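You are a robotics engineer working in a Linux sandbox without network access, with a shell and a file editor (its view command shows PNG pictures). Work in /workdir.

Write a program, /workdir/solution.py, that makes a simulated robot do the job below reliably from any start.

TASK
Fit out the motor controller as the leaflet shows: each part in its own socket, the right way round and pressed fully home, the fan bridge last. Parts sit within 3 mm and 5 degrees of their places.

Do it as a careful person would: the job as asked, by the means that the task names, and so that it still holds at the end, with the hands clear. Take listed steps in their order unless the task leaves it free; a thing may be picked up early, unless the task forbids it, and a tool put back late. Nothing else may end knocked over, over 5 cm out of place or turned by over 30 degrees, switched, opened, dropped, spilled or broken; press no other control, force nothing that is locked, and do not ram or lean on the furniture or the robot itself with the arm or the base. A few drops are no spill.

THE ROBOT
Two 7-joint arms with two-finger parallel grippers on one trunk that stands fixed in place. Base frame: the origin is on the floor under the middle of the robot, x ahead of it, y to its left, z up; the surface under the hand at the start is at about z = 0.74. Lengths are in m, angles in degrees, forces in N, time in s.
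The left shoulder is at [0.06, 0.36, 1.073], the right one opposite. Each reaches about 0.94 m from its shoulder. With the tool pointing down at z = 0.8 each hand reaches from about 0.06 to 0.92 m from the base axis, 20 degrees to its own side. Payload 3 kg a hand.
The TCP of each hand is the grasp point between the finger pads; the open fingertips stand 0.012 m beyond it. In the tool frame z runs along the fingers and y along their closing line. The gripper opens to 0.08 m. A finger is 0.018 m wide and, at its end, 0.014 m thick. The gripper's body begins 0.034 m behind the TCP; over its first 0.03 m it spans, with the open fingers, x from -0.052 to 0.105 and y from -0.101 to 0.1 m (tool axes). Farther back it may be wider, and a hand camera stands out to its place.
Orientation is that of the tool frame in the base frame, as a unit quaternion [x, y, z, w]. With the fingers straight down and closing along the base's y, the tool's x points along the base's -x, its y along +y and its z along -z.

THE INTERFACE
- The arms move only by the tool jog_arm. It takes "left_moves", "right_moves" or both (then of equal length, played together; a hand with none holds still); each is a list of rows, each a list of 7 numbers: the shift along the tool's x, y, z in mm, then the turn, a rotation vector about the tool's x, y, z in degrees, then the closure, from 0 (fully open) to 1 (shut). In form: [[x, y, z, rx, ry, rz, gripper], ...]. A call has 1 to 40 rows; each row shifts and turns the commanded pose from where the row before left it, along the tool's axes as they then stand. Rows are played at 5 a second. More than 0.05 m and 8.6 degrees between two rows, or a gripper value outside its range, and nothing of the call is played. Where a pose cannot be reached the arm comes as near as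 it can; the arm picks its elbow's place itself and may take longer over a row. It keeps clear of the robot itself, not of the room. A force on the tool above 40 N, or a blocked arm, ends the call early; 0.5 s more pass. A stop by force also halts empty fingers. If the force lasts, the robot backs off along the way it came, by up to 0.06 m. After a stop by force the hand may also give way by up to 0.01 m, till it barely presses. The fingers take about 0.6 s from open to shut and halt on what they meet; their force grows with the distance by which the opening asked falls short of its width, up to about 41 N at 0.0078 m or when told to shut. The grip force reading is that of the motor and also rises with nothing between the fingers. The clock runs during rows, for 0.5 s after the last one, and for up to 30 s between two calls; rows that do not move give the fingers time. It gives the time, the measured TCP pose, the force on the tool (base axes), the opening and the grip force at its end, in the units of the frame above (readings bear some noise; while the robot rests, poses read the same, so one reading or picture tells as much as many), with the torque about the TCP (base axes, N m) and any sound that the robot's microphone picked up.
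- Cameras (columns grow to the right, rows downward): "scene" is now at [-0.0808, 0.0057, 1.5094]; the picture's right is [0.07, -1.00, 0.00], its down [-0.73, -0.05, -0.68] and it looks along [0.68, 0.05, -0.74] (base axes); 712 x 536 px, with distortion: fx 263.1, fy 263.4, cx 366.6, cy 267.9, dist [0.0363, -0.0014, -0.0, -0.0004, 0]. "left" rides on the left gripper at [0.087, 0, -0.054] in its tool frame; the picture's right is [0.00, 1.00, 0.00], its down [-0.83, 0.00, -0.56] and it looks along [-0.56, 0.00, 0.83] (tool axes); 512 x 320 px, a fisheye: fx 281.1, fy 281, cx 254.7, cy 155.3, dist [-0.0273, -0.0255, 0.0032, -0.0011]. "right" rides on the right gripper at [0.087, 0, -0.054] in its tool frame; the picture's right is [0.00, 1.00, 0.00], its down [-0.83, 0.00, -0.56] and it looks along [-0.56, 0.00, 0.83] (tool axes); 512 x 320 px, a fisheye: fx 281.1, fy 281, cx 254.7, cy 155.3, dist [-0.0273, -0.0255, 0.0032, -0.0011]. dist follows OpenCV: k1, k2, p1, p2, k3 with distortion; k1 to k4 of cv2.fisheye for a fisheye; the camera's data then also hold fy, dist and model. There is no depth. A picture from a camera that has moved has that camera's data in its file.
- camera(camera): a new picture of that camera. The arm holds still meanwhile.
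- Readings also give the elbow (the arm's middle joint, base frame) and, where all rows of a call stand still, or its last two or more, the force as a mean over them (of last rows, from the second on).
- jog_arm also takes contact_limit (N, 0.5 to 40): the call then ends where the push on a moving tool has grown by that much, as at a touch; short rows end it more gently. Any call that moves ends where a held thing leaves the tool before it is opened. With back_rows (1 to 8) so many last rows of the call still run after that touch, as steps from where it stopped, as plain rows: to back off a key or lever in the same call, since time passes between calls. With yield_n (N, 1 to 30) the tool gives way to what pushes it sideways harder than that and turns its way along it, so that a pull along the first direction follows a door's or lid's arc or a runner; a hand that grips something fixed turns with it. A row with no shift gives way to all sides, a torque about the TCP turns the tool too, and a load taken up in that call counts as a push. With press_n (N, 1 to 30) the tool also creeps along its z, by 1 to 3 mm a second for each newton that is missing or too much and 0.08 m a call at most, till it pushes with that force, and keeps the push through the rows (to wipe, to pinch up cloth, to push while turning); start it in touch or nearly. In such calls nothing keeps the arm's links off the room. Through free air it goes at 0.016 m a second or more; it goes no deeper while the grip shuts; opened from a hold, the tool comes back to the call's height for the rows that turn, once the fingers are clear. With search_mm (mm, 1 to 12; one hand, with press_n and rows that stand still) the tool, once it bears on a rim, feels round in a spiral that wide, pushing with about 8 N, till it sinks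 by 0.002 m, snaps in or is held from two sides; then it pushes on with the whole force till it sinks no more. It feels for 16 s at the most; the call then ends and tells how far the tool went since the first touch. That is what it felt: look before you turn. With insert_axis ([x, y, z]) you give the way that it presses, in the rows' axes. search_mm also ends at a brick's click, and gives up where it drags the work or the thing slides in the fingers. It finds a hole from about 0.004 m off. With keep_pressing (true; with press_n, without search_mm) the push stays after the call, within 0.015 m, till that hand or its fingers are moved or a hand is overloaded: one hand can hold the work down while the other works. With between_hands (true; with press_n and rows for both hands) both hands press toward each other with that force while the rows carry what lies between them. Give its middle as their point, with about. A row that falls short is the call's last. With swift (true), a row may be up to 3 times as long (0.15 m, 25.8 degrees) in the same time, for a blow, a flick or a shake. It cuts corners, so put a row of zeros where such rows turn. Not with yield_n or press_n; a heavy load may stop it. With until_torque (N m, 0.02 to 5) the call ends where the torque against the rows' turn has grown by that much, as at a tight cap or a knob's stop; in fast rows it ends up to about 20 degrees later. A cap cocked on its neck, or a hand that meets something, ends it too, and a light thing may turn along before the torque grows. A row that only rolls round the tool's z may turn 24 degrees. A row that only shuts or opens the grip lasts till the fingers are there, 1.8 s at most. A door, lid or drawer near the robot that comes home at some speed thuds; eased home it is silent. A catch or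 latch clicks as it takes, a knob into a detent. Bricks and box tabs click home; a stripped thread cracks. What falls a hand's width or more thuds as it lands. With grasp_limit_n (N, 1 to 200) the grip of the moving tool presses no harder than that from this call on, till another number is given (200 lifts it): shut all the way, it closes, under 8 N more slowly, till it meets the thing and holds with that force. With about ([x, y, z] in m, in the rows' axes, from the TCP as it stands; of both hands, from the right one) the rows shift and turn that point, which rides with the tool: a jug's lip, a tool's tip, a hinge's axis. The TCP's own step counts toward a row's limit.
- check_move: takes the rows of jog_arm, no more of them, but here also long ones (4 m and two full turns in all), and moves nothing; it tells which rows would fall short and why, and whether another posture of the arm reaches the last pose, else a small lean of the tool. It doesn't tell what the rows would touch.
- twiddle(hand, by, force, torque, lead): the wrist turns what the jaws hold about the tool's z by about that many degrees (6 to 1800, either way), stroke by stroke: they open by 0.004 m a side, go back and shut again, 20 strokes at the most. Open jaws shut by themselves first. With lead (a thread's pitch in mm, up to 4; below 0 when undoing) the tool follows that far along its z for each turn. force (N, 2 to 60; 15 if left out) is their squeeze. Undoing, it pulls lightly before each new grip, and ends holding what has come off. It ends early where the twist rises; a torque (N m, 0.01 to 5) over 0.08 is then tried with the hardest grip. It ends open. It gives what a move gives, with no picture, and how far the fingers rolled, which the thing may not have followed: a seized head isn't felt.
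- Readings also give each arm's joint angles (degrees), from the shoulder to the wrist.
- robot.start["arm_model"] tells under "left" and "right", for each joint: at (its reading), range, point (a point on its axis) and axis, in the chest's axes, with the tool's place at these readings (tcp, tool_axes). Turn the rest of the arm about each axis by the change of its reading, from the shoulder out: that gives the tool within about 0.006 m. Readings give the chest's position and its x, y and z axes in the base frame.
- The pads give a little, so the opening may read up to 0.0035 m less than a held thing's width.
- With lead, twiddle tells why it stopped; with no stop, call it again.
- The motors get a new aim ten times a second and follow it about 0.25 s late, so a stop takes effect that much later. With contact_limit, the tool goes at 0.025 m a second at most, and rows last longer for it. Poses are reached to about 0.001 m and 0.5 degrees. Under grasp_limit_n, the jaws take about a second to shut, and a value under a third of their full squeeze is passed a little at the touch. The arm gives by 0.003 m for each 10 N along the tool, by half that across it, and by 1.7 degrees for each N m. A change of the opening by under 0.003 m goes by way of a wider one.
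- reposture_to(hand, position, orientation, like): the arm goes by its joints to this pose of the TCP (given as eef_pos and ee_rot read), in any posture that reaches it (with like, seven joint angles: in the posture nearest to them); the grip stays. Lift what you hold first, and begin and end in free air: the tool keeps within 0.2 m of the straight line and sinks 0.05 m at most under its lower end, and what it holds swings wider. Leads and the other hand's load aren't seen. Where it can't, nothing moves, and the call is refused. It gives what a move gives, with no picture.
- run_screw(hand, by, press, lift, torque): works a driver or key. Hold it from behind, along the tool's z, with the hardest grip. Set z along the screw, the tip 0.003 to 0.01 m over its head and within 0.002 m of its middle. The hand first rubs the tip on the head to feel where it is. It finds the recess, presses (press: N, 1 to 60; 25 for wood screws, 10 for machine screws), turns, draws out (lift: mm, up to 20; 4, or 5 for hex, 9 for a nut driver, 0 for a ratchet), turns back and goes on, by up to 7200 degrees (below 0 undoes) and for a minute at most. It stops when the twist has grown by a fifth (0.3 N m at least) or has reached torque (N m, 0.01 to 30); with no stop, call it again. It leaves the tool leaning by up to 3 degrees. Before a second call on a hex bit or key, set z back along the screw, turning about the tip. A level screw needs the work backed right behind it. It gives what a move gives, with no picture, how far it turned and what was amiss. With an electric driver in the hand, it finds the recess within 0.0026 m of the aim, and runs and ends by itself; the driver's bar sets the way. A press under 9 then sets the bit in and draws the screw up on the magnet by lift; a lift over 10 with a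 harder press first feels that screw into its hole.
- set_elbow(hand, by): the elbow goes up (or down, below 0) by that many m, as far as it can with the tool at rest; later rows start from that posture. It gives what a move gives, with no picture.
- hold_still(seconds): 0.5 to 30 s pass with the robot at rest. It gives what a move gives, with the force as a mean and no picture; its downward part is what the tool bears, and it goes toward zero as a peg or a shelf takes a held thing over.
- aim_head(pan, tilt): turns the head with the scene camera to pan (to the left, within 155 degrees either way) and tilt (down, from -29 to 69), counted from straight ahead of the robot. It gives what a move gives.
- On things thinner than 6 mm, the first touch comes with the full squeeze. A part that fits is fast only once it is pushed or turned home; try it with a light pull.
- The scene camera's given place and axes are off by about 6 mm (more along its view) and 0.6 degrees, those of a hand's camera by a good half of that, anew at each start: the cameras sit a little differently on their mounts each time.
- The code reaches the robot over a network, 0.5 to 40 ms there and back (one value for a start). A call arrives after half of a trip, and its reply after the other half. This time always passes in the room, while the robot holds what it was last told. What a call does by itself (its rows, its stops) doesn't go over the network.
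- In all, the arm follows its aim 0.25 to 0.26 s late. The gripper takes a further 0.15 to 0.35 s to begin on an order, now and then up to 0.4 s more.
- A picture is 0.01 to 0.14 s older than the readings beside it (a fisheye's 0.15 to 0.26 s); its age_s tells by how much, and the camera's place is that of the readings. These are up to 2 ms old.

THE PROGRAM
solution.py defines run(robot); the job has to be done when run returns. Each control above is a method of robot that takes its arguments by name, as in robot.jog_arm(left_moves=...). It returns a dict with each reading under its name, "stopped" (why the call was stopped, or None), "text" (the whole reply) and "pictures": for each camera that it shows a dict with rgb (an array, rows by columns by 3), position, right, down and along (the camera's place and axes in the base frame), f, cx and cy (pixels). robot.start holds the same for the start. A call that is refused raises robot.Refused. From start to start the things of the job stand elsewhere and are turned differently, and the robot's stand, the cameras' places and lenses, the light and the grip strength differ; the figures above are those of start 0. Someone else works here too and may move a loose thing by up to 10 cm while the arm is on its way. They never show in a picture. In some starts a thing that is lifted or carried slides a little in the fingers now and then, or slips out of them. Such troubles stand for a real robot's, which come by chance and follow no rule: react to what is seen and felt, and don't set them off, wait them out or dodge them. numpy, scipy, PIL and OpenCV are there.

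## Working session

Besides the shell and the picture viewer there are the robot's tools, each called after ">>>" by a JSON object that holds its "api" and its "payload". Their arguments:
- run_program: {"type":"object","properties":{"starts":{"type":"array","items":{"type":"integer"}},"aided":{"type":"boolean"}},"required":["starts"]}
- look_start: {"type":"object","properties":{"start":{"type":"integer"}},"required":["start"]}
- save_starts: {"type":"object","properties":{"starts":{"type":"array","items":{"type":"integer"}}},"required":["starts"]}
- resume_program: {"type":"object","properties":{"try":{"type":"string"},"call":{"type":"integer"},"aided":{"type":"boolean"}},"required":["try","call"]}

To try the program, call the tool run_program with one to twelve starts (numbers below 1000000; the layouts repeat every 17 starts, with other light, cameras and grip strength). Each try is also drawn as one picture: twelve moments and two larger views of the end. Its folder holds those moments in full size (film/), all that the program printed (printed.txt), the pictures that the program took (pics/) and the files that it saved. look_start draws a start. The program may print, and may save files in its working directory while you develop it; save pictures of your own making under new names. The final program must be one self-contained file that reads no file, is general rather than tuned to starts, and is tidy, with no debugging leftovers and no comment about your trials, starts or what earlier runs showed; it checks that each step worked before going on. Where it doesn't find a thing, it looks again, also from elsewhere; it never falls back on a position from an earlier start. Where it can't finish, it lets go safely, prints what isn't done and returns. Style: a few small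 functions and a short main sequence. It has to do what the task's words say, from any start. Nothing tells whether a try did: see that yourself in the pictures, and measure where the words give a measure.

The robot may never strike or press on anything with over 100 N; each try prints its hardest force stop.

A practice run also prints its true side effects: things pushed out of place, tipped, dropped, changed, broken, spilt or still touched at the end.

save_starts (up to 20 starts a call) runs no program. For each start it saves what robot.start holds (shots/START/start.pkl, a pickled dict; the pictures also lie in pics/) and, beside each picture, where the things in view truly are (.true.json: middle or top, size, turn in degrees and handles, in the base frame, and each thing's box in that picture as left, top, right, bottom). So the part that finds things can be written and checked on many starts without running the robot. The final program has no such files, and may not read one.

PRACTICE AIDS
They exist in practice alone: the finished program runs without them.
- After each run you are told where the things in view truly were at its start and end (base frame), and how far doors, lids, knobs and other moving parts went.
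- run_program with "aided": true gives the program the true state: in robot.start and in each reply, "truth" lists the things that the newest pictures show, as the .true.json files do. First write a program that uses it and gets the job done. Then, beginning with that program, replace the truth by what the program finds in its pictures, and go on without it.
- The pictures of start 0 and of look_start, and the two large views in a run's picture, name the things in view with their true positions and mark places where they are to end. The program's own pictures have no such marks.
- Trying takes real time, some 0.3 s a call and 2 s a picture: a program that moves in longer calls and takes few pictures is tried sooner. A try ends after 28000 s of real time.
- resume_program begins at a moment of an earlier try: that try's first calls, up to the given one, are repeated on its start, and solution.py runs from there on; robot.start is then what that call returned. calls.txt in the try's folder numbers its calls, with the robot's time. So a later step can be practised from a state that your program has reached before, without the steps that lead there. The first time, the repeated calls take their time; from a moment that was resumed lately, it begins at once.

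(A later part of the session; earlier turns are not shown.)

```bash
cd /workdir && ls -la . src dev runs && cat src/a_geometry.py src/b_models.py
```

```text
.:
total 48
drwxr-xr-x  8 agent agent 4096 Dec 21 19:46 .
drwxr-xr-x 22 root  root  4096 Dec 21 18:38 ..
drwxr-xr-x  2 agent agent 4096 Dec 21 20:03 dev
drwxr-xr-x  2 agent agent 4096 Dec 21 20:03 pics
drwxr-xr-x 16 agent agent 4096 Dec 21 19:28 runs
drwxr-xr-x 19 agent agent 4096 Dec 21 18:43 shots
-rw-r--r--  1 agent agent 6727 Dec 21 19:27 solution.py
drwxr-xr-x  2 agent agent 4096 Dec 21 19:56 src
drwxr-xr-x  3 agent agent 4096 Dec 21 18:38 start0
-rw-r--r--  1 agent agent  690 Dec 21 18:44 tab.py

dev:
total 18272
drwxr-xr-x 2 agent agent     4096 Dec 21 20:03 .
drwxr-xr-x 8 agent agent     4096 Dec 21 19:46 ..
-rw-r--r-- 1 agent agent     3450 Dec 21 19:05 ba.py
-rw-r--r-- 1 agent agent     3196 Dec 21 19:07 base.py
-rw-r--r-- 1 agent agent     1744 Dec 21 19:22 board_dims.pkl
-rw-r--r-- 1 agent agent 18522993 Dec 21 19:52 colsamples.pkl
-rw-r--r-- 1 agent agent     2702 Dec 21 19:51 colstats.py
-rw-r--r-- 1 agent agent      963 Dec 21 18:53 crop.py
-rw-r--r-- 1 agent agent      939 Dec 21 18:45 e1.py
-rw-r--r-- 1 agent agent     1572 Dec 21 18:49 e2.py
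-rw-r--r-- 1 agent agent     1350 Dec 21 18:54 e3.py
-rw-r--r-- 1 agent agent     1266 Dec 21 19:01 e4.py
-rw-r--r-- 1 agent agent     1610 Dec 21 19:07 e5.py
-rw-r--r-- 1 agent agent     3531 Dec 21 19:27 e6.py
-rw-r--r-- 1 agent agent     4341 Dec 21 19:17 fitboard.py
-rw-r--r-- 1 agent agent     1575 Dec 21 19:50 fithold.py
-rw-r--r-- 1 agent agent     6392 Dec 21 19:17 fitlib.py
-rw-r--r-- 1 agent agent     6913 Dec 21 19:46 fitparts.py
-rw-r--r-- 1 agent agent    25967 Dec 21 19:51 gt.pkl
-rw-r--r-- 1 agent agent     1149 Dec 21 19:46 lib.py
-rw-r--r-- 1 agent agent      476 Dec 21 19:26 m1.py
-rw-r--r-- 1 agent agent      549 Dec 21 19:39 m2.py
-rw-r--r-- 1 agent agent      700 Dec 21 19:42 m3.py
-rw-r--r-- 1 agent agent      344 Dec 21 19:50 m5.py
-rw-r--r-- 1 agent agent      597 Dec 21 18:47 mont.py
-rw-r--r-- 1 agent agent      882 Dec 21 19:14 o1.py
-rw-r--r-- 1 agent agent     1357 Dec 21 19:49 o2.py
-rw-r--r-- 1 agent agent     1344 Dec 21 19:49 part_dims.pkl
-rw-r--r-- 1 agent agent    25238 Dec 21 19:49 poses.pkl
-rw-r--r-- 1 agent agent     2148 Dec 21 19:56 t1.py
-rw-r--r-- 1 agent agent     1549 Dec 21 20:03 t2.py

runs:
total 64
drwxr-xr-x 16 agent agent 4096 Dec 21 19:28 .
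drwxr-xr-x  8 agent agent 4096 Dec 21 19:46 ..
drwxr-xr-x  3 agent agent 4096 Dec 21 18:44 002_start1
drwxr-xr-x  4 agent agent 4096 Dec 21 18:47 003_start1
drwxr-xr-x  4 agent agent 4096 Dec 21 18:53 004_start1
drwxr-xr-x  4 agent agent 4096 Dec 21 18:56 005_start1
drwxr-xr-x  4 agent agent 4096 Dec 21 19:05 006_start10
drwxr-xr-x  4 agent agent 4096 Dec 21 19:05 006_start12
drwxr-xr-x  4 agent agent 4096 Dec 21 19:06 006_start6
drwxr-xr-x  4 agent agent 4096 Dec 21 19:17 007_start1
drwxr-xr-x  4 agent agent 4096 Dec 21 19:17 007_start10
drwxr-xr-x  4 agent agent 4096 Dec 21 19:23 007_start13
drwxr-xr-x  4 agent agent 4096 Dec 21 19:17 007_start15
drwxr-xr-x  4 agent agent 4096 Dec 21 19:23 007_start7
drwxr-xr-x  4 agent agent 4096 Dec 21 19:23 007_start8
drwxr-xr-x  4 agent agent 4096 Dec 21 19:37 008_start2

src:
total 44
drwxr-xr-x 2 agent agent 4096 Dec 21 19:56 .
drwxr-xr-x 8 agent agent 4096 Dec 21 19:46 ..
-rw-r--r-- 1 agent agent 2463 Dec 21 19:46 a_geometry.py
-rw-r--r-- 1 agent agent 6023 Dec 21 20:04 b_models.py
-rw-r--r-- 1 agent agent 9004 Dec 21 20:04 c_view.py
-rw-r--r-- 1 agent agent 5902 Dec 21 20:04 d_find.py
-rw-r--r-- 1 agent agent 3239 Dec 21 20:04 e_bench.py
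import functools
import itertools

import cv2
import numpy as np
from numpy.linalg import inv, norm
from scipy.optimize import least_squares
from scipy.spatial.transform import Rotation

cv2.setNumThreads(1)


# ---------------------------------------------------------------- geometry (mm, degrees, 4 x 4 poses)

def frame(shift=(0, 0, 0), turn=(0, 0, 0)):
    pose = np.eye(4)
    pose[:3, :3] = Rotation.from_rotvec(turn, degrees=True).as_matrix()
    pose[:3, 3] = shift
    return pose


def shift(x=0, y=0, z=0):
    return frame((x, y, z))


def turn(x=0, y=0, z=0):
    return frame(turn=(x, y, z))


def apply(pose, points):
    return np.asarray(points) @ pose[:3, :3].T + pose[:3, 3]


def twist(pose):
    return np.r_[pose[:3, 3], Rotation.from_matrix(pose[:3, :3]).as_rotvec(degrees=True)]


def gap(a, b):
    """Distance and angle between two poses."""
    step = twist(inv(a) @ b)
    return norm(step[:3]), norm(step[3:])


def at(pose, position):
    """The same orientation at another position."""
    moved = pose.copy()
    moved[:3, 3] = position
    return moved


class Shape:
    """A set of six-sided convex blocks, each of one material."""
    FACES = np.array([(0, 1, 3, 2), (4, 6, 7, 5), (0, 4, 5, 1), (2, 3, 7, 6), (0, 2, 6, 4), (1, 5, 7, 3)])

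    def __init__(self, corners, paint):
        self.corners, self.paint = corners, paint

    def __add__(self, other):
        return Shape(np.concatenate([self.corners, other.corners]), np.r_[self.paint, other.paint])

    def placed(self, pose):
        return Shape(apply(pose, self.corners), self.paint)

    def planes(self):
        quad = self.corners[:, self.FACES]
        normal = np.cross(quad[:, :, 2] - quad[:, :, 0], quad[:, :, 3] - quad[:, :, 1])
        return normal, (normal * quad[:, :, 0]).sum(-1)

    @property
    def points(self):
        return self.corners.reshape(-1, 3)


def block(material, size, heights, xs=(0,), ys=(0,), taper=0):
    """Equal upright blocks at all xs and ys; taper widens their back and narrows their front."""
    corners = [[(x + i * (size[0] + j * taper) / 2, y + j * size[1] / 2, z)
                for i in (-1, 1) for j in (-1, 1) for z in heights] for x in xs for y in ys]
    return Shape(np.array(corners, float), np.full(len(corners), PAINT[material]))


def join(shapes):
    return functools.reduce(Shape.__add__, shapes)


def row(count, pitch, middle=0):
    return middle + pitch * (np.arange(count) - (count - 1) / 2)


# ---------------------------------------------------------------- what the things look like

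# A material, the two ends of a range of its hue (log red / green, log blue / green), the width of that range,
# and its least and greatest log brightness, in a picture that is balanced to give the mat MAT_RGB.
COLOURS = [
    ('mat', (-.29, .185), (-.26, .17), .05, 4.2, 5.3), ('table', (-.23, -.01), (-.19, .01), .05, 4, 5),
    ('pcb', (-1.05, -.42), (-.12, 0), .07, 3.6, 5.4), ('black', (-.1, .1), (-.04, .07), .08, 2, 4.55),
    ('black', (-.3, .2), (-.2, .05), .13, 2, 3.85), ('metal', (-.12, .05), (-.06, .2), .1, 4.3, 6),
    ('white', (-.06, -.02), (-.06, .07), .07, 4.7, 6), ('grey', (-.16, .13), (-.09, .1), .06, 4.2, 5.5),
    ('purple', (.1, .35), (.42, .95), .16, 3.5, 5.2), ('blue', (-1.1, .7), (-.35, .52), .17, 3.4, 5.3),
    ('green', (-1.25, -.66), (-.55, -.34), .12, 3.3, 5.3), ('orange', (.4, -.4), (.58, -1.1), .16, 3.3, 5.3),
    ('red', (.6, 0), (1.8, -.15), .22, 3.3, 5.4), ('yellow', (.02, -.4), (.1, -2.2), .15, 3.8, 5.8)]
PAINT = {name: k for k, name in enumerate([*dict.fromkeys(entry[0] for entry in COLOURS), 'pins', 'other'])}
MAT_RGB = np.array([90, 120, 145])

# Parts stand on the tips of their pins at z = 0; their front, which faces the robot once fitted, is -y.
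DRIVER = join([
    block('pins', (.7, 18.4), (0, 6), (-6.35, 6.35)), block('black', (2.5, 20.3), (6, 8.5), (-6.35, 6.35)),
    block('purple', (15.5, 24.5), (8.5, 10.2), ys=[-1.1]), block('yellow', (6.7, 5.8), (10.2, 14.5), ys=[-9.6]),
    block('metal', (11, 14), (10.2, 12.4), ys=[2.3]), block('metal', (1.2, 14), (12.4, 24), row(5, 2.45), [2.3])])
PROCESSOR = join([
    block('pins', (36.2, .7), (0, 6), ys=(-7.62, 7.62)), block('black', (38.1, 2.5), (6, 8.5), ys=(-7.62, 7.62)),
    block('blue', (46, 18.5), (8.5, 10.1)), block('black', (19.5, 12), (10.1, 12.8), [1.8]),
    block('metal', (8, 7.8), (10.1, 13.8), [-20.5]), block('red', (4.5, 3.7), (10.1, 12.3), [17.3])])
RELAY = join([
    block('metal', (6.1, .8), (0, 9), ys=[-7.2]), block('metal', (.8, 4.4), (0, 9), (-4.25, 4.25), [6.3]),
    block('black', (15.3, 22.5), (9, 33.8)), block('white', (14, 4.5), (33.8, 33.9), ys=[-8.6])])
BRIDGE = join([
    block('orange', (4.8, 13.6), (0, 8), (-58, 58)), block('orange', (10.2, 24.2), (8, 30.5), (-58, 58)),
    block('orange', (126, 42), (30.5, 33.4)), block('black', (40, 40), (33.4, 43.6))])


def plug(colour, poles):
    return join([
        block(colour, (5 * poles - 3, 6.9), (0, 8.2), taper=2), block(colour, (5 * poles, 12.1), (8.2, 23.8)),
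        block('black', (3, 4.5), (23.8, 23.9), row(poles, 5.1), [1.4]),
        block('metal', (3, .3), (16.5, 19.5), row(poles, 5.1), [-6.2])])


def fuse(colour):
    return join([block('metal', (5.2, .7), (0, 6.5), (-4.65, 4.65)), block(colour, (18.5, 3.7), (6.5, 17)),
                 block(colour, (19.1, 4.9), (17, 19))])


# Sockets stand on the circuit board, z = 0.
DRIVER_SOCKET = block('black', (3.65, 21.4), (0, 8.5), (-6.35, 6.35)) + block('yellow', (8.2, 4.4), (0, .1), ys=[-16.7])
PROCESSOR_SOCKET = block('black', (39.1, 3.6), (0, 8.5), ys=(-7.62, 7.62))
RELAY_SOCKET = join([
    block('white', (18.4, 25.4), (0, 10.2)), block('black', (7.5, 1.9), (10.2, 10.3), ys=[-7]),
    block('black', (1.9, 5.5), (10.2, 10.3), (-4.25, 4.25), [6.1]), block('white', (14.5, 3.2), (0, .1), ys=[-15.7])])
BRIDGE_SOCKET = block('orange', (10.1, 19.3), (0, 8.6)) + block('other', (5.9, 14.8), (8.6, 8.7))


def plug_socket(colour, poles):
    return block(colour, (5 * poles + 4, 11.6), (0, 9)) + block('other', (5 * poles - 2.2, 7.4), (9, 9.1), taper=2)


def fuse_socket(colour):
    return block('black', (21.9, 6.9), (0, 9)) + block(colour, (28.7, 13.3), (0, .1))


SOCKETS = [shape.placed(shift(x, y)) for shape, x, y in [
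    (DRIVER_SOCKET, -76, 4), (DRIVER_SOCKET, -42, 4), (DRIVER_SOCKET, -8, 4), (PROCESSOR_SOCKET, -55, -44),
    (fuse_socket('red'), 40, -43), (fuse_socket('yellow'), 84, -43), (RELAY_SOCKET, 52, 6), (RELAY_SOCKET, 88, 6),
    (plug_socket('green', 4), -76, 52), (plug_socket('grey', 4), -42, 52), (plug_socket('blue', 4), -8, 52),
    (plug_socket('orange', 3), 86, 52), (BRIDGE_SOCKET, -100, 4), (BRIDGE_SOCKET, 16, 4)]]
MAT, TABLE = -15.5, -25.5
FIXTURE = join(SOCKETS + [
    block('table', (1100, 540), (TABLE - 20, TABLE), ys=[30]),
    block('mat', (720, 300), (TABLE, MAT), ys=[-50]), block('other', (125, 18), (MAT, MAT + .1), [-283], [-180]),
    block('other', (240, 148), (MAT, -9)), block('pcb', (224, 132), (-9, 0)),
    block('other', (10, 10), (0, 12.5), (30, 45), [55]), block('black', (12, 12), (0, 1.5), [-2], [-44]),
    block('black', (20, 26), (MAT, -7), (-290, -230, -170), [40]), block('black', (26, 13), (MAT, -7), (-290, -230, -170), [-35]),
    block('black', (7.5, 22), (MAT, -7), (-290, -240), [-115]), block('black', (43, 23), (MAT, -7), [-180], [-115]),
    block('black', (16, 23), (MAT, -5), (170, 230), [40]), block('black', (20, 13.5), (MAT, -7), [290], [40]),
    block('black', (128, 22), (MAT, -7), [235], [-70])])

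LEAFLET = Shape(np.array([[(x, y * depth + 96, z) for x in (-210, 210) for y in (-1, 1)
                           for depth, z in ((97, 0), (8, 265))]], float), np.array([PAINT['other']]))

# The order of the leaflet: name, shape, main colour, and the place of its pin tips when pressed home.
ASSEMBLY = [
    ('driver X', DRIVER, 'purple', -76, 4, 2.5), ('driver Y', DRIVER, 'purple', -42, 4, 2.5),
    ('driver Z', DRIVER, 'purple', -8, 4, 2.5), ('processor', PROCESSOR, 'blue', -55, -44, 2.5),
    ('red fuse', fuse('red'), 'red', 40, -43, 2.5), ('yellow fuse', fuse('yellow'), 'yellow', 84, -43, 2.5),
    ('brake relay', RELAY, 'black', 52, 6, 2), ('claw relay', RELAY, 'black', 88, 6, 2),
    ('green plug', plug('green', 4), 'green', -76, 52, 1.3), ('grey plug', plug('grey', 4), 'grey', -42, 52, 1.3),
    ('blue plug', plug('blue', 4), 'blue', -8, 52, 1.3), ('orange plug', plug('orange', 3), 'orange', 86, 52, 1.3),
    ('fan bridge', BRIDGE, 'orange', -42, 4, 1.5)]
```

```bash
cd /workdir && cat src/c_view.py src/d_find.py src/e_bench.py
```

```text
# ---------------------------------------------------------------- pictures

NOISE = 12      # grey levels by which a painted model may differ from a picture
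TRUST = .1      # neighbouring pixels err together, so each counts for less than one reading


@functools.lru_cache(8)
def fisheye_rays(lens, size, fine):
    """Unit rays of a picture, with fine x fine staggered samples to a pixel."""
    fx, fy, cx, cy, *dist = lens
    v, u = np.mgrid[:size[0] * fine, :size[1] * fine]
    x = ((u + (v % fine + .5) / fine) / fine - .5 - cx) / fx
    y = ((v + (u % fine + .5) / fine) / fine - .5 - cy) / fy
    angle = radius = np.hypot(x, y) + 1e-9
    for _ in range(8):
        angle = radius / np.polyval([*dist[::-1], 1], angle ** 2)
    return np.stack([np.sin(angle) * x / radius, np.sin(angle) * y / radius, np.cos(angle)]).astype(np.float32)


def camera_pose(picture):
    axes = np.array([picture['right'], picture['down'], picture['along']]).T
    return frame(1000 * np.array(picture['position']), Rotation.from_matrix(axes).as_rotvec(degrees=True))


class View:
    """A picture of a hand camera, with the means to draw shapes into it."""

    def __init__(self, picture, mount, gain, fingers):
        self.rgb = np.float32(picture['rgb'] * gain)
        self.size = self.rgb.shape[:2]
        self.lens = (picture['f'], picture['fy'], picture['cx'], picture['cy'], *picture['dist'])
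        self.pose = camera_pose(picture) @ mount
        self.whole = (0, 0, self.size[1], self.size[0])
        self.fingers = cv2.dilate(self.draw(fingers, self.whole)[1], np.ones((3, 3)))
        self.fingers[self.rays(self.whole)[2] < .53] = 1

    def hue(self):
        rgb = smooth(self.rgb, .7) + 6
        return np.log(rgb[..., ::2] / rgb[..., 1:2])

    def likeness(self):
        """Per material and pixel: how well the colour suits it, from 0 to 1."""
        light = np.log(smooth(self.rgb, .7).mean(-1) + 6)
        maps = np.zeros((len(PAINT), *self.size), np.float32)
        maps[[PAINT['pins'], PAINT['other']]] = .35
        for name, start, end, width, dark, bright in COLOURS:
            line, hue = np.float32(np.subtract(end, start)), self.hue - np.float32(start)
            off = hue - np.clip(hue @ line / (line @ line), 0, 1)[..., None] * line
            off = (off ** 2).sum(-1) / width ** 2 + ((light - np.clip(light, dark, bright)) / .15) ** 2
            maps[PAINT[name]] = np.maximum(maps[PAINT[name]], 1 / (1 + off ** 2))
        return maps

    def paint(self, shape, box):
        """Per pixel: the material seen (or -1) and its nearness."""
        face, near = self.draw(shape, box)
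        return np.where(face < 0, -1, shape.paint[face // 6]), near

    def rays(self, box, fine=1):
        u0, v0, u1, v1 = np.multiply(box, fine)
        return fisheye_rays(self.lens, self.size, fine)[:, v0:v1, u0:u1]

    def pixels(self, points):
        fx, fy, cx, cy, *dist = self.lens
        local = (points - self.pose[:3, 3]) @ self.pose[:3, :3]
        radius = np.hypot(local[..., 0], local[..., 1]) + 1e-9
        angle = np.minimum(np.arctan2(radius, local[..., 2]), 1.5)
        scale = angle * np.polyval([*dist[::-1], 1], angle ** 2) / radius
        return local[..., :2] * scale[..., None] * (fx, fy) + (cx, cy)

    def ground(self, u, v, height):
        """Where the rays of these pixels meet a level plane."""
        ray = np.moveaxis(self.rays(self.whole)[:, v, u], 0, -1) @ self.pose[:3, :3].T
        return self.pose[:3, 3] + ray * (height - self.pose[2, 3]) / np.minimum(ray[..., 2:], -1e-3)

    def box(self, points, margin):
        uv = self.pixels(points)
        corners = np.r_[np.floor(uv.min(0) - margin), np.ceil(uv.max(0) + margin)]
        return tuple(np.clip(corners, 0, self.whole[2:] * 2).astype(int))

    def draw(self, shape, box, fine=1):
        """Per sample: the face seen (6 * block + side, or -1) and its nearness (1 / distance)."""
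        rays = self.rays(box, fine)
        face, near = np.full(rays.shape[1:], -1, np.int16), np.zeros(rays.shape[1:], np.float32)
        normal, offset = shape.placed(inv(self.pose)).planes()
        uv = (self.pixels(shape.corners) + .5 - box[:2]) * fine
        span = np.ptp(uv, axis=1).max(1, keepdims=True)
        margin = 2 + span ** 2 / (500 * fine)
        starts, ends = (np.maximum(e, 0).astype(int) for e in (uv.min(1) - margin, uv.max(1) + margin))
        for k, (start, end) in enumerate(zip(starts, ends)):
            window = np.s_[start[1]:end[1], start[0]:end[0]]
            front = offset[k] < 0
            if near[window].size and front.any():
                meet = np.tensordot(np.float32(normal[k] / offset[k][:, None]), rays[(slice(None), *window)], 1)
                entry = meet[front].min(0)
                hit = (entry > meet[~front].max(0)) & (entry > near[window])
                near[window][hit] = entry[hit]
                face[window][hit] = 6 * k + np.flatnonzero(front)[meet[front][:, hit].argmin(0)]
        return face, near


def cut(image, box):
    return image[box[1]:box[3], box[0]:box[2]]


def smooth(image, sigma):
    return cv2.GaussianBlur(image, (0, 0), sigma).reshape(image.shape) if sigma else image


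def slope(image):
    return np.stack(np.gradient(image, axis=(1, 0)), -1)


def background(image, cover, blur):
    """The picture as it would look behind the covered pixels."""
    outside = np.dstack([image, np.ones_like(cover)]) * (np.float32(cover < .03) + 1e-6)
    spread = smooth(outside, 1.5 + blur) + .01 * cv2.blur(outside, (21 + 10 * int(blur),) * 2)
    return spread[..., :3] / spread[..., 3:]


def repaint(view, shape, box, blur=0):
    """Paints the shape over the background, each kind of face in the colour that suits the picture best.

    Per pixel: what is left over, the slope of the paint, and the shape's nearness (0 off it, -1 if hidden)."""
    image = smooth(cut(view.rgb, box), blur)
    fine = 3 if image.size < 15000 and not blur else 2
    face, near = view.draw(shape, box, fine)
    label = np.where(face < 0, -1, 6 * shape.paint[face // 6] + face % 6)
    share = np.dstack([cv2.resize(np.float32(label == k), image.shape[1::-1], interpolation=cv2.INTER_AREA)
                       for k in [-2, *np.flatnonzero(np.bincount(label[label >= 0]))]])
    share = smooth(share, np.hypot(.7, blur))
    cover = share.sum(-1, keepdims=True)
    near = cv2.dilate(near[::fine, ::fine], np.ones((5 + 2 * int(2 * blur),) * 2))
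    near[cv2.dilate(cut(view.fingers, box), np.ones((1 + 2 * int(blur),) * 2)) > .97 * near] = -1
    back = background(image, cover, blur)
    wanted, basis = image - (1 - cover) * back, share[near > 0]
    mean = (basis.T @ image[near > 0] + 1) / (basis.sum(0)[:, None] + .01)
    colours = np.linalg.solve(basis.T @ basis + .3 * np.eye(len(mean)), basis.T @ wanted[near > 0] + .3 * mean)
    paint = share @ np.float32(colours)
    return (wanted - paint) / NOISE, (slope(paint) - back[..., None] * slope(cover)) / NOISE, near


def misfit(view, shape, box):
    if min(box[2] - box[0], box[3] - box[1]) < 12:
        return 0
    error, _, _ = repaint(view, shape, box)
    return np.log1p((error ** 2).mean(-1))[cut(view.fingers, box) == 0].sum()


def compare(view, shape, pose, blur):
    """The normal equations for a step of the pose, in its own axes, that suits the view better."""
    shape = shape.placed(pose)
    box = view.box(shape.points, 6 + 2 * blur)
    if min(box[2] - box[0], box[3] - box[1]) < 12:
        return np.zeros((6, 7))
    error, edge, near = repaint(view, shape, box, blur)
    used = (near > 0) & (abs(edge).sum((2, 3)) > .02)
    error, edge = error[used], edge[used]
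    points = apply(view.pose, view.rays(box)[:, used].T / near[used][:, None])
    local = apply(inv(pose), points)
    flow = np.stack([view.pixels(points + .1 * axis) - view.pixels(points) for axis in pose[:3, :3].T], -1) / .1
    pull = -edge @ flow
    jacobian = np.concatenate([pull, np.radians(np.cross(local[:, None], pull))], -1).reshape(-1, 6)
    trusted = TRUST * jacobian / np.repeat(1 + (error ** 2).mean(1), 3)[:, None]
    return trusted.T @ np.c_[jacobian, error.ravel()]


def refine(views, shapes, start, spread, axes=np.eye(4), blurs=(2, 2, 1, 1, 1, 0, 0, 0, 0)):
    """The pose at which the shapes match the views best, and how firmly the views fix it.

    The spread tells how far it may lie from the start, along and about the given axes."""
    pose = start
    axes = np.kron(np.eye(2), axes[:3, :3].T @ pose[:3, :3])
    prior = axes.T @ np.diag(1 / np.square(spread)) @ axes
    for blur in blurs:
        equations = sum(compare(view, shape, pose, blur) for view in views for shape in shapes)
        firm, pull = equations[:, :6], equations[:, 6]
        step = np.linalg.solve(1.2 * firm + prior, pull + prior @ twist(inv(pose) @ start))
        step /= max(1, norm(step[:3]) / 3, norm(step[3:]) / 6)
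        pose = pose @ frame(step[:3], step[3:])
    return pose, firm


# ---------------------------------------------------------------- recognising parts

SIDES = [turn(), turn(180), turn(90), turn(-90), turn(0, 90), turn(0, -90)]
LEANING = [turn(a) @ turn(0, 0, b) for a in (45, 90, 135) for b in range(0, 360, 45) if a != 90 or b % 90]
LYING = (8, 8, 4, 8, 8, 20)


class Part:
    def __init__(self, name, shape, colour, x, y, depth):
        self.name, self.shape, self.colour = name, shape, PAINT[colour]
        self.seat = shift(x, y, depth)                  # its place on the board when pressed home
        self.middle = (shape.points.min(0) + shape.points.max(0)) / 2
        self.radius = norm(shape.points - self.middle, axis=1).max()
        self.pose = None                                # where it lies; None while held or lost
        self.fitted = False

    def centre(self, pose):
        return apply(pose, self.middle)

    def resting(self, turned, spot):
        """Its pose when it lies like this on the surface at the spot."""
        pose = at(turned, spot - turned[:3, :3] @ self.middle)
        return shift(z=spot[2] - apply(pose, self.shape.points)[:, 2].min()) @ pose


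class Evidence:
    """What a view shows over and above the things that are known to be there."""

    def __init__(self, view, known):
        self.view = view
        paint, near = view.paint(known, view.whole)
        expected = np.take_along_axis(view.likeness, paint[None] % len(PAINT), 0)[0]
        self.gain = (view.likeness - expected) * (view.fingers < near + 1e-9)
        self.near = np.maximum(near, view.fingers)

    def slide(self, shape, reach):
        """Shifts the drawn shape to where it explains most; gives that amount and the shift in pixels."""
        outer = self.view.box(shape.points, reach)
        inner = self.view.box(shape.points, 0)
        if min(inner[2] - inner[0], inner[3] - inner[1]) < 4:
            return 0, np.zeros(2)
        paint, _ = self.view.paint(shape, inner)
        total = sum(cv2.matchTemplate(cut(self.gain[k], outer), np.float32(paint == k), cv2.TM_CCORR)
                    for k in np.unique(shape.paint))
        _, amount, _, corner = cv2.minMaxLoc(total)
        return amount, np.add(corner, outer[:2]) - inner[:2]

    def judge(self, shape, colour):
        """How much the shape explains, less what is left of its colour around it; and its area in view."""
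        box = self.view.box(shape.points, 6)
        paint, near = self.view.paint(shape, box)
        seen = near > .985 * cut(self.near, box)
        if not seen.any():
            return np.zeros(2)
        gain = self.gain[:, box[1]:box[3], box[0]:box[2]]
        rim = cv2.dilate(np.uint8(paint >= 0), np.ones((9, 9))) > cv2.dilate(np.uint8(paint >= 0), np.ones((3, 3)))
        explained = np.take_along_axis(gain, paint[None] % len(PAINT), 0)[0][seen].sum()
        return np.array([explained - gain[colour][rim].clip(0).sum(), seen.sum()])


def match(part, evidence, pose):
    """How well the part at this pose explains the views: in all, and from 0 to 1."""
    amount, area = sum(e.judge(part.shape.placed(pose), part.colour) for e in evidence)
    return amount, amount / max(area, 50)


def best_of(part, evidence, poses):
    """The pose that accounts best for both the colours and the edges in the views."""
    points = np.vstack([apply(pose, part.shape.points) for pose in poses])
    return max(poses, key=lambda pose: match(part, evidence, pose)[0] - sum(
        misfit(e.view, part.shape.placed(pose), e.view.box(points, 6)) for e in evidence))


def triangulate(views, point, shifts):
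    """The step that shifts the point by these pixels in the views, at about the same height."""
    rates = [(v.pixels(point + np.eye(3)) - v.pixels(point)).T for v in views] + [[(0, 0, .3)]]
    return np.linalg.lstsq(np.vstack(rates), np.r_[np.ravel(shifts), 0], rcond=None)[0]


def recognise(part, evidence, spot, sides=SIDES, tries=8):
    """The best pose of a part that lies near the spot, and how well it matches."""
    views, guesses = [e.view for e in evidence], []
    reach = [int((4 + .6 * part.radius) * v.lens[0] / norm(v.pose[:3, 3] - spot)) for v in views]
    for side, yaw in itertools.product(sides, range(0, 360, 15)):
        pose = part.resting(turn(z=yaw) @ side, spot)
        amounts, shifts = zip(*(e.slide(part.shape.placed(pose), r) for e, r in zip(evidence, reach)))
        guesses.append((sum(amounts), frame(triangulate(views, part.centre(pose), shifts)) @ pose))
    starts = []
    for _, pose in sorted(guesses, key=lambda guess: -guess[0]):
        if len(starts) < tries and all(gap(pose, other)[1] > 35 for other in starts):
            starts.append(pose)
    best = best_of(part, evidence, [refine(views, [part.shape], pose, LYING, blurs=(2, 2, 1, 1, 0, 0))[0] for pose in starts])
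    best, _ = refine(views, [part.shape], best, LYING, blurs=(0, 0, 0))
    return best, match(part, evidence, best)[1]


def sharpness(view, points):
    """How well a view shows these points; 0 where it does not."""
    uv = np.float32(view.pixels(points))
    free = cv2.erode(np.float32(view.fingers == 0), np.ones((15, 15)), borderValue=0)
    return cv2.remap(free, uv, None, cv2.INTER_NEAREST) * (250 / norm(points - view.pose[:3, 3], axis=-1)) ** 6


def mosaic(views, images, points):
    """The images of several views, laid onto a grid of points."""
    weights = [sharpness(view, points) for view in views]
    layers = [cv2.remap(image, np.float32(view.pixels(points)), None, cv2.INTER_LINEAR) for view, image in zip(views, images)]
    return np.float32(sum(w * layer for w, layer in zip(weights, layers)) / (sum(weights) + 1e-4))


def peaks(image, size, count=4):
    image = smooth(image, size)
    rows, columns = np.nonzero((image == cv2.dilate(image, np.ones((9, 9)))) & (image > max(.015, .3 * image.max())))
    return sorted(zip(rows, columns), key=lambda peak: -image[peak])[:count]


# ---------------------------------------------------------------- the bench

class Bench:
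    """What is known about the board, the leaflet and the parts."""
    LOW, HIGH = np.array([-560, -250]), np.array([560, 360])    # the mapped area, in the board's axes

    def __init__(self, board):
        self.board, self.leaflet = board, None
        self.parts = [Part(*entry) for entry in ASSEMBLY]

    def known(self, but=None):
        shapes = [FIXTURE.placed(self.board)]
        shapes += [p.shape.placed(p.pose) for p in self.parts if p is not but and p.pose is not None]
        return join(shapes if self.leaflet is None else shapes + [LEAFLET.placed(self.leaflet)])

    def home(self, part):
        return self.board @ part.seat

    def grid(self, height, step=2):
        x, y = np.meshgrid(*(np.arange(a, b, step) for a, b in zip(self.LOW, self.HIGH)))
        return apply(self.board, np.dstack([x, y, np.full(x.shape, height)]))

    def ground(self, point):
        """The point of the table, mat or circuit board that lies under this one."""
        x, y, _ = apply(inv(self.board), point)
        height = 0 if abs(x) < 112 and abs(y) < 66 else MAT if abs(x) < 360 and abs(y + 50) < 150 else TABLE
        return apply(self.board, (x, y, height))

    def sight(self, part, views):
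        """Places in the views where the part may lie, the likeliest first."""
        evidence = [Evidence(view, self.known(but=part)) for view in views]
        grid, found = self.grid(MAT + 8), []
        stain = mosaic(views, [e.gain[part.colour].clip(0) for e in evidence], grid)
        for peak in peaks(stain * (grid[..., 0] > self.front), part.radius / 4):
            nearest = sorted(evidence, key=lambda e: -sharpness(e.view, grid[peak][None, None])[0, 0])[:2]
            found.append(recognise(part, nearest, self.ground(grid[peak]), tries=3))
            if found[-1][1] > .55:
                break
        return sorted(found, key=lambda entry: -entry[1])

    @property
    def front(self):
        return apply(self.board, (0, -235, 0))[0]

    def find_leaflet(self, views):
        """Its white lower edge, with the bare table before and beside it."""
        grid = self.grid(TABLE)
        paper = mosaic(views, [v.likeness[PAINT['white']] - v.likeness[PAINT['table']] for v in views], grid)
        paper[:int((110 - self.LOW[1]) / 2)] = 0
        edge = np.zeros((111, 241), np.float32)
        edge[47:55, 15:226], edge[55:63, 5:236], edge[55:63, 15:226] = -1, -2, 1
        score, (column, line), yaw = best_overlay(np.pad(paper, ((55, 55), (120, 120))), edge, np.arange(-24, 25, 1.5))
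        if score > .2 * abs(edge).sum():
            self.leaflet = at(self.board @ turn(z=yaw), grid[line, column])


def best_overlay(image, pattern, yaws, method=cv2.TM_CCORR):
    """The score, the corner and the yaw at which the pattern lies best on the image."""
    middle, results = (np.array(pattern.shape[::-1]) - 1) / 2, []
    for yaw in yaws:
        turned = cv2.warpAffine(pattern, cv2.getRotationMatrix2D(tuple(middle), -yaw, 1), pattern.shape[::-1])
        _, score, _, corner = cv2.minMaxLoc(cv2.matchTemplate(image, turned, method))
        results.append((score, corner, yaw))
    return max(results)
```

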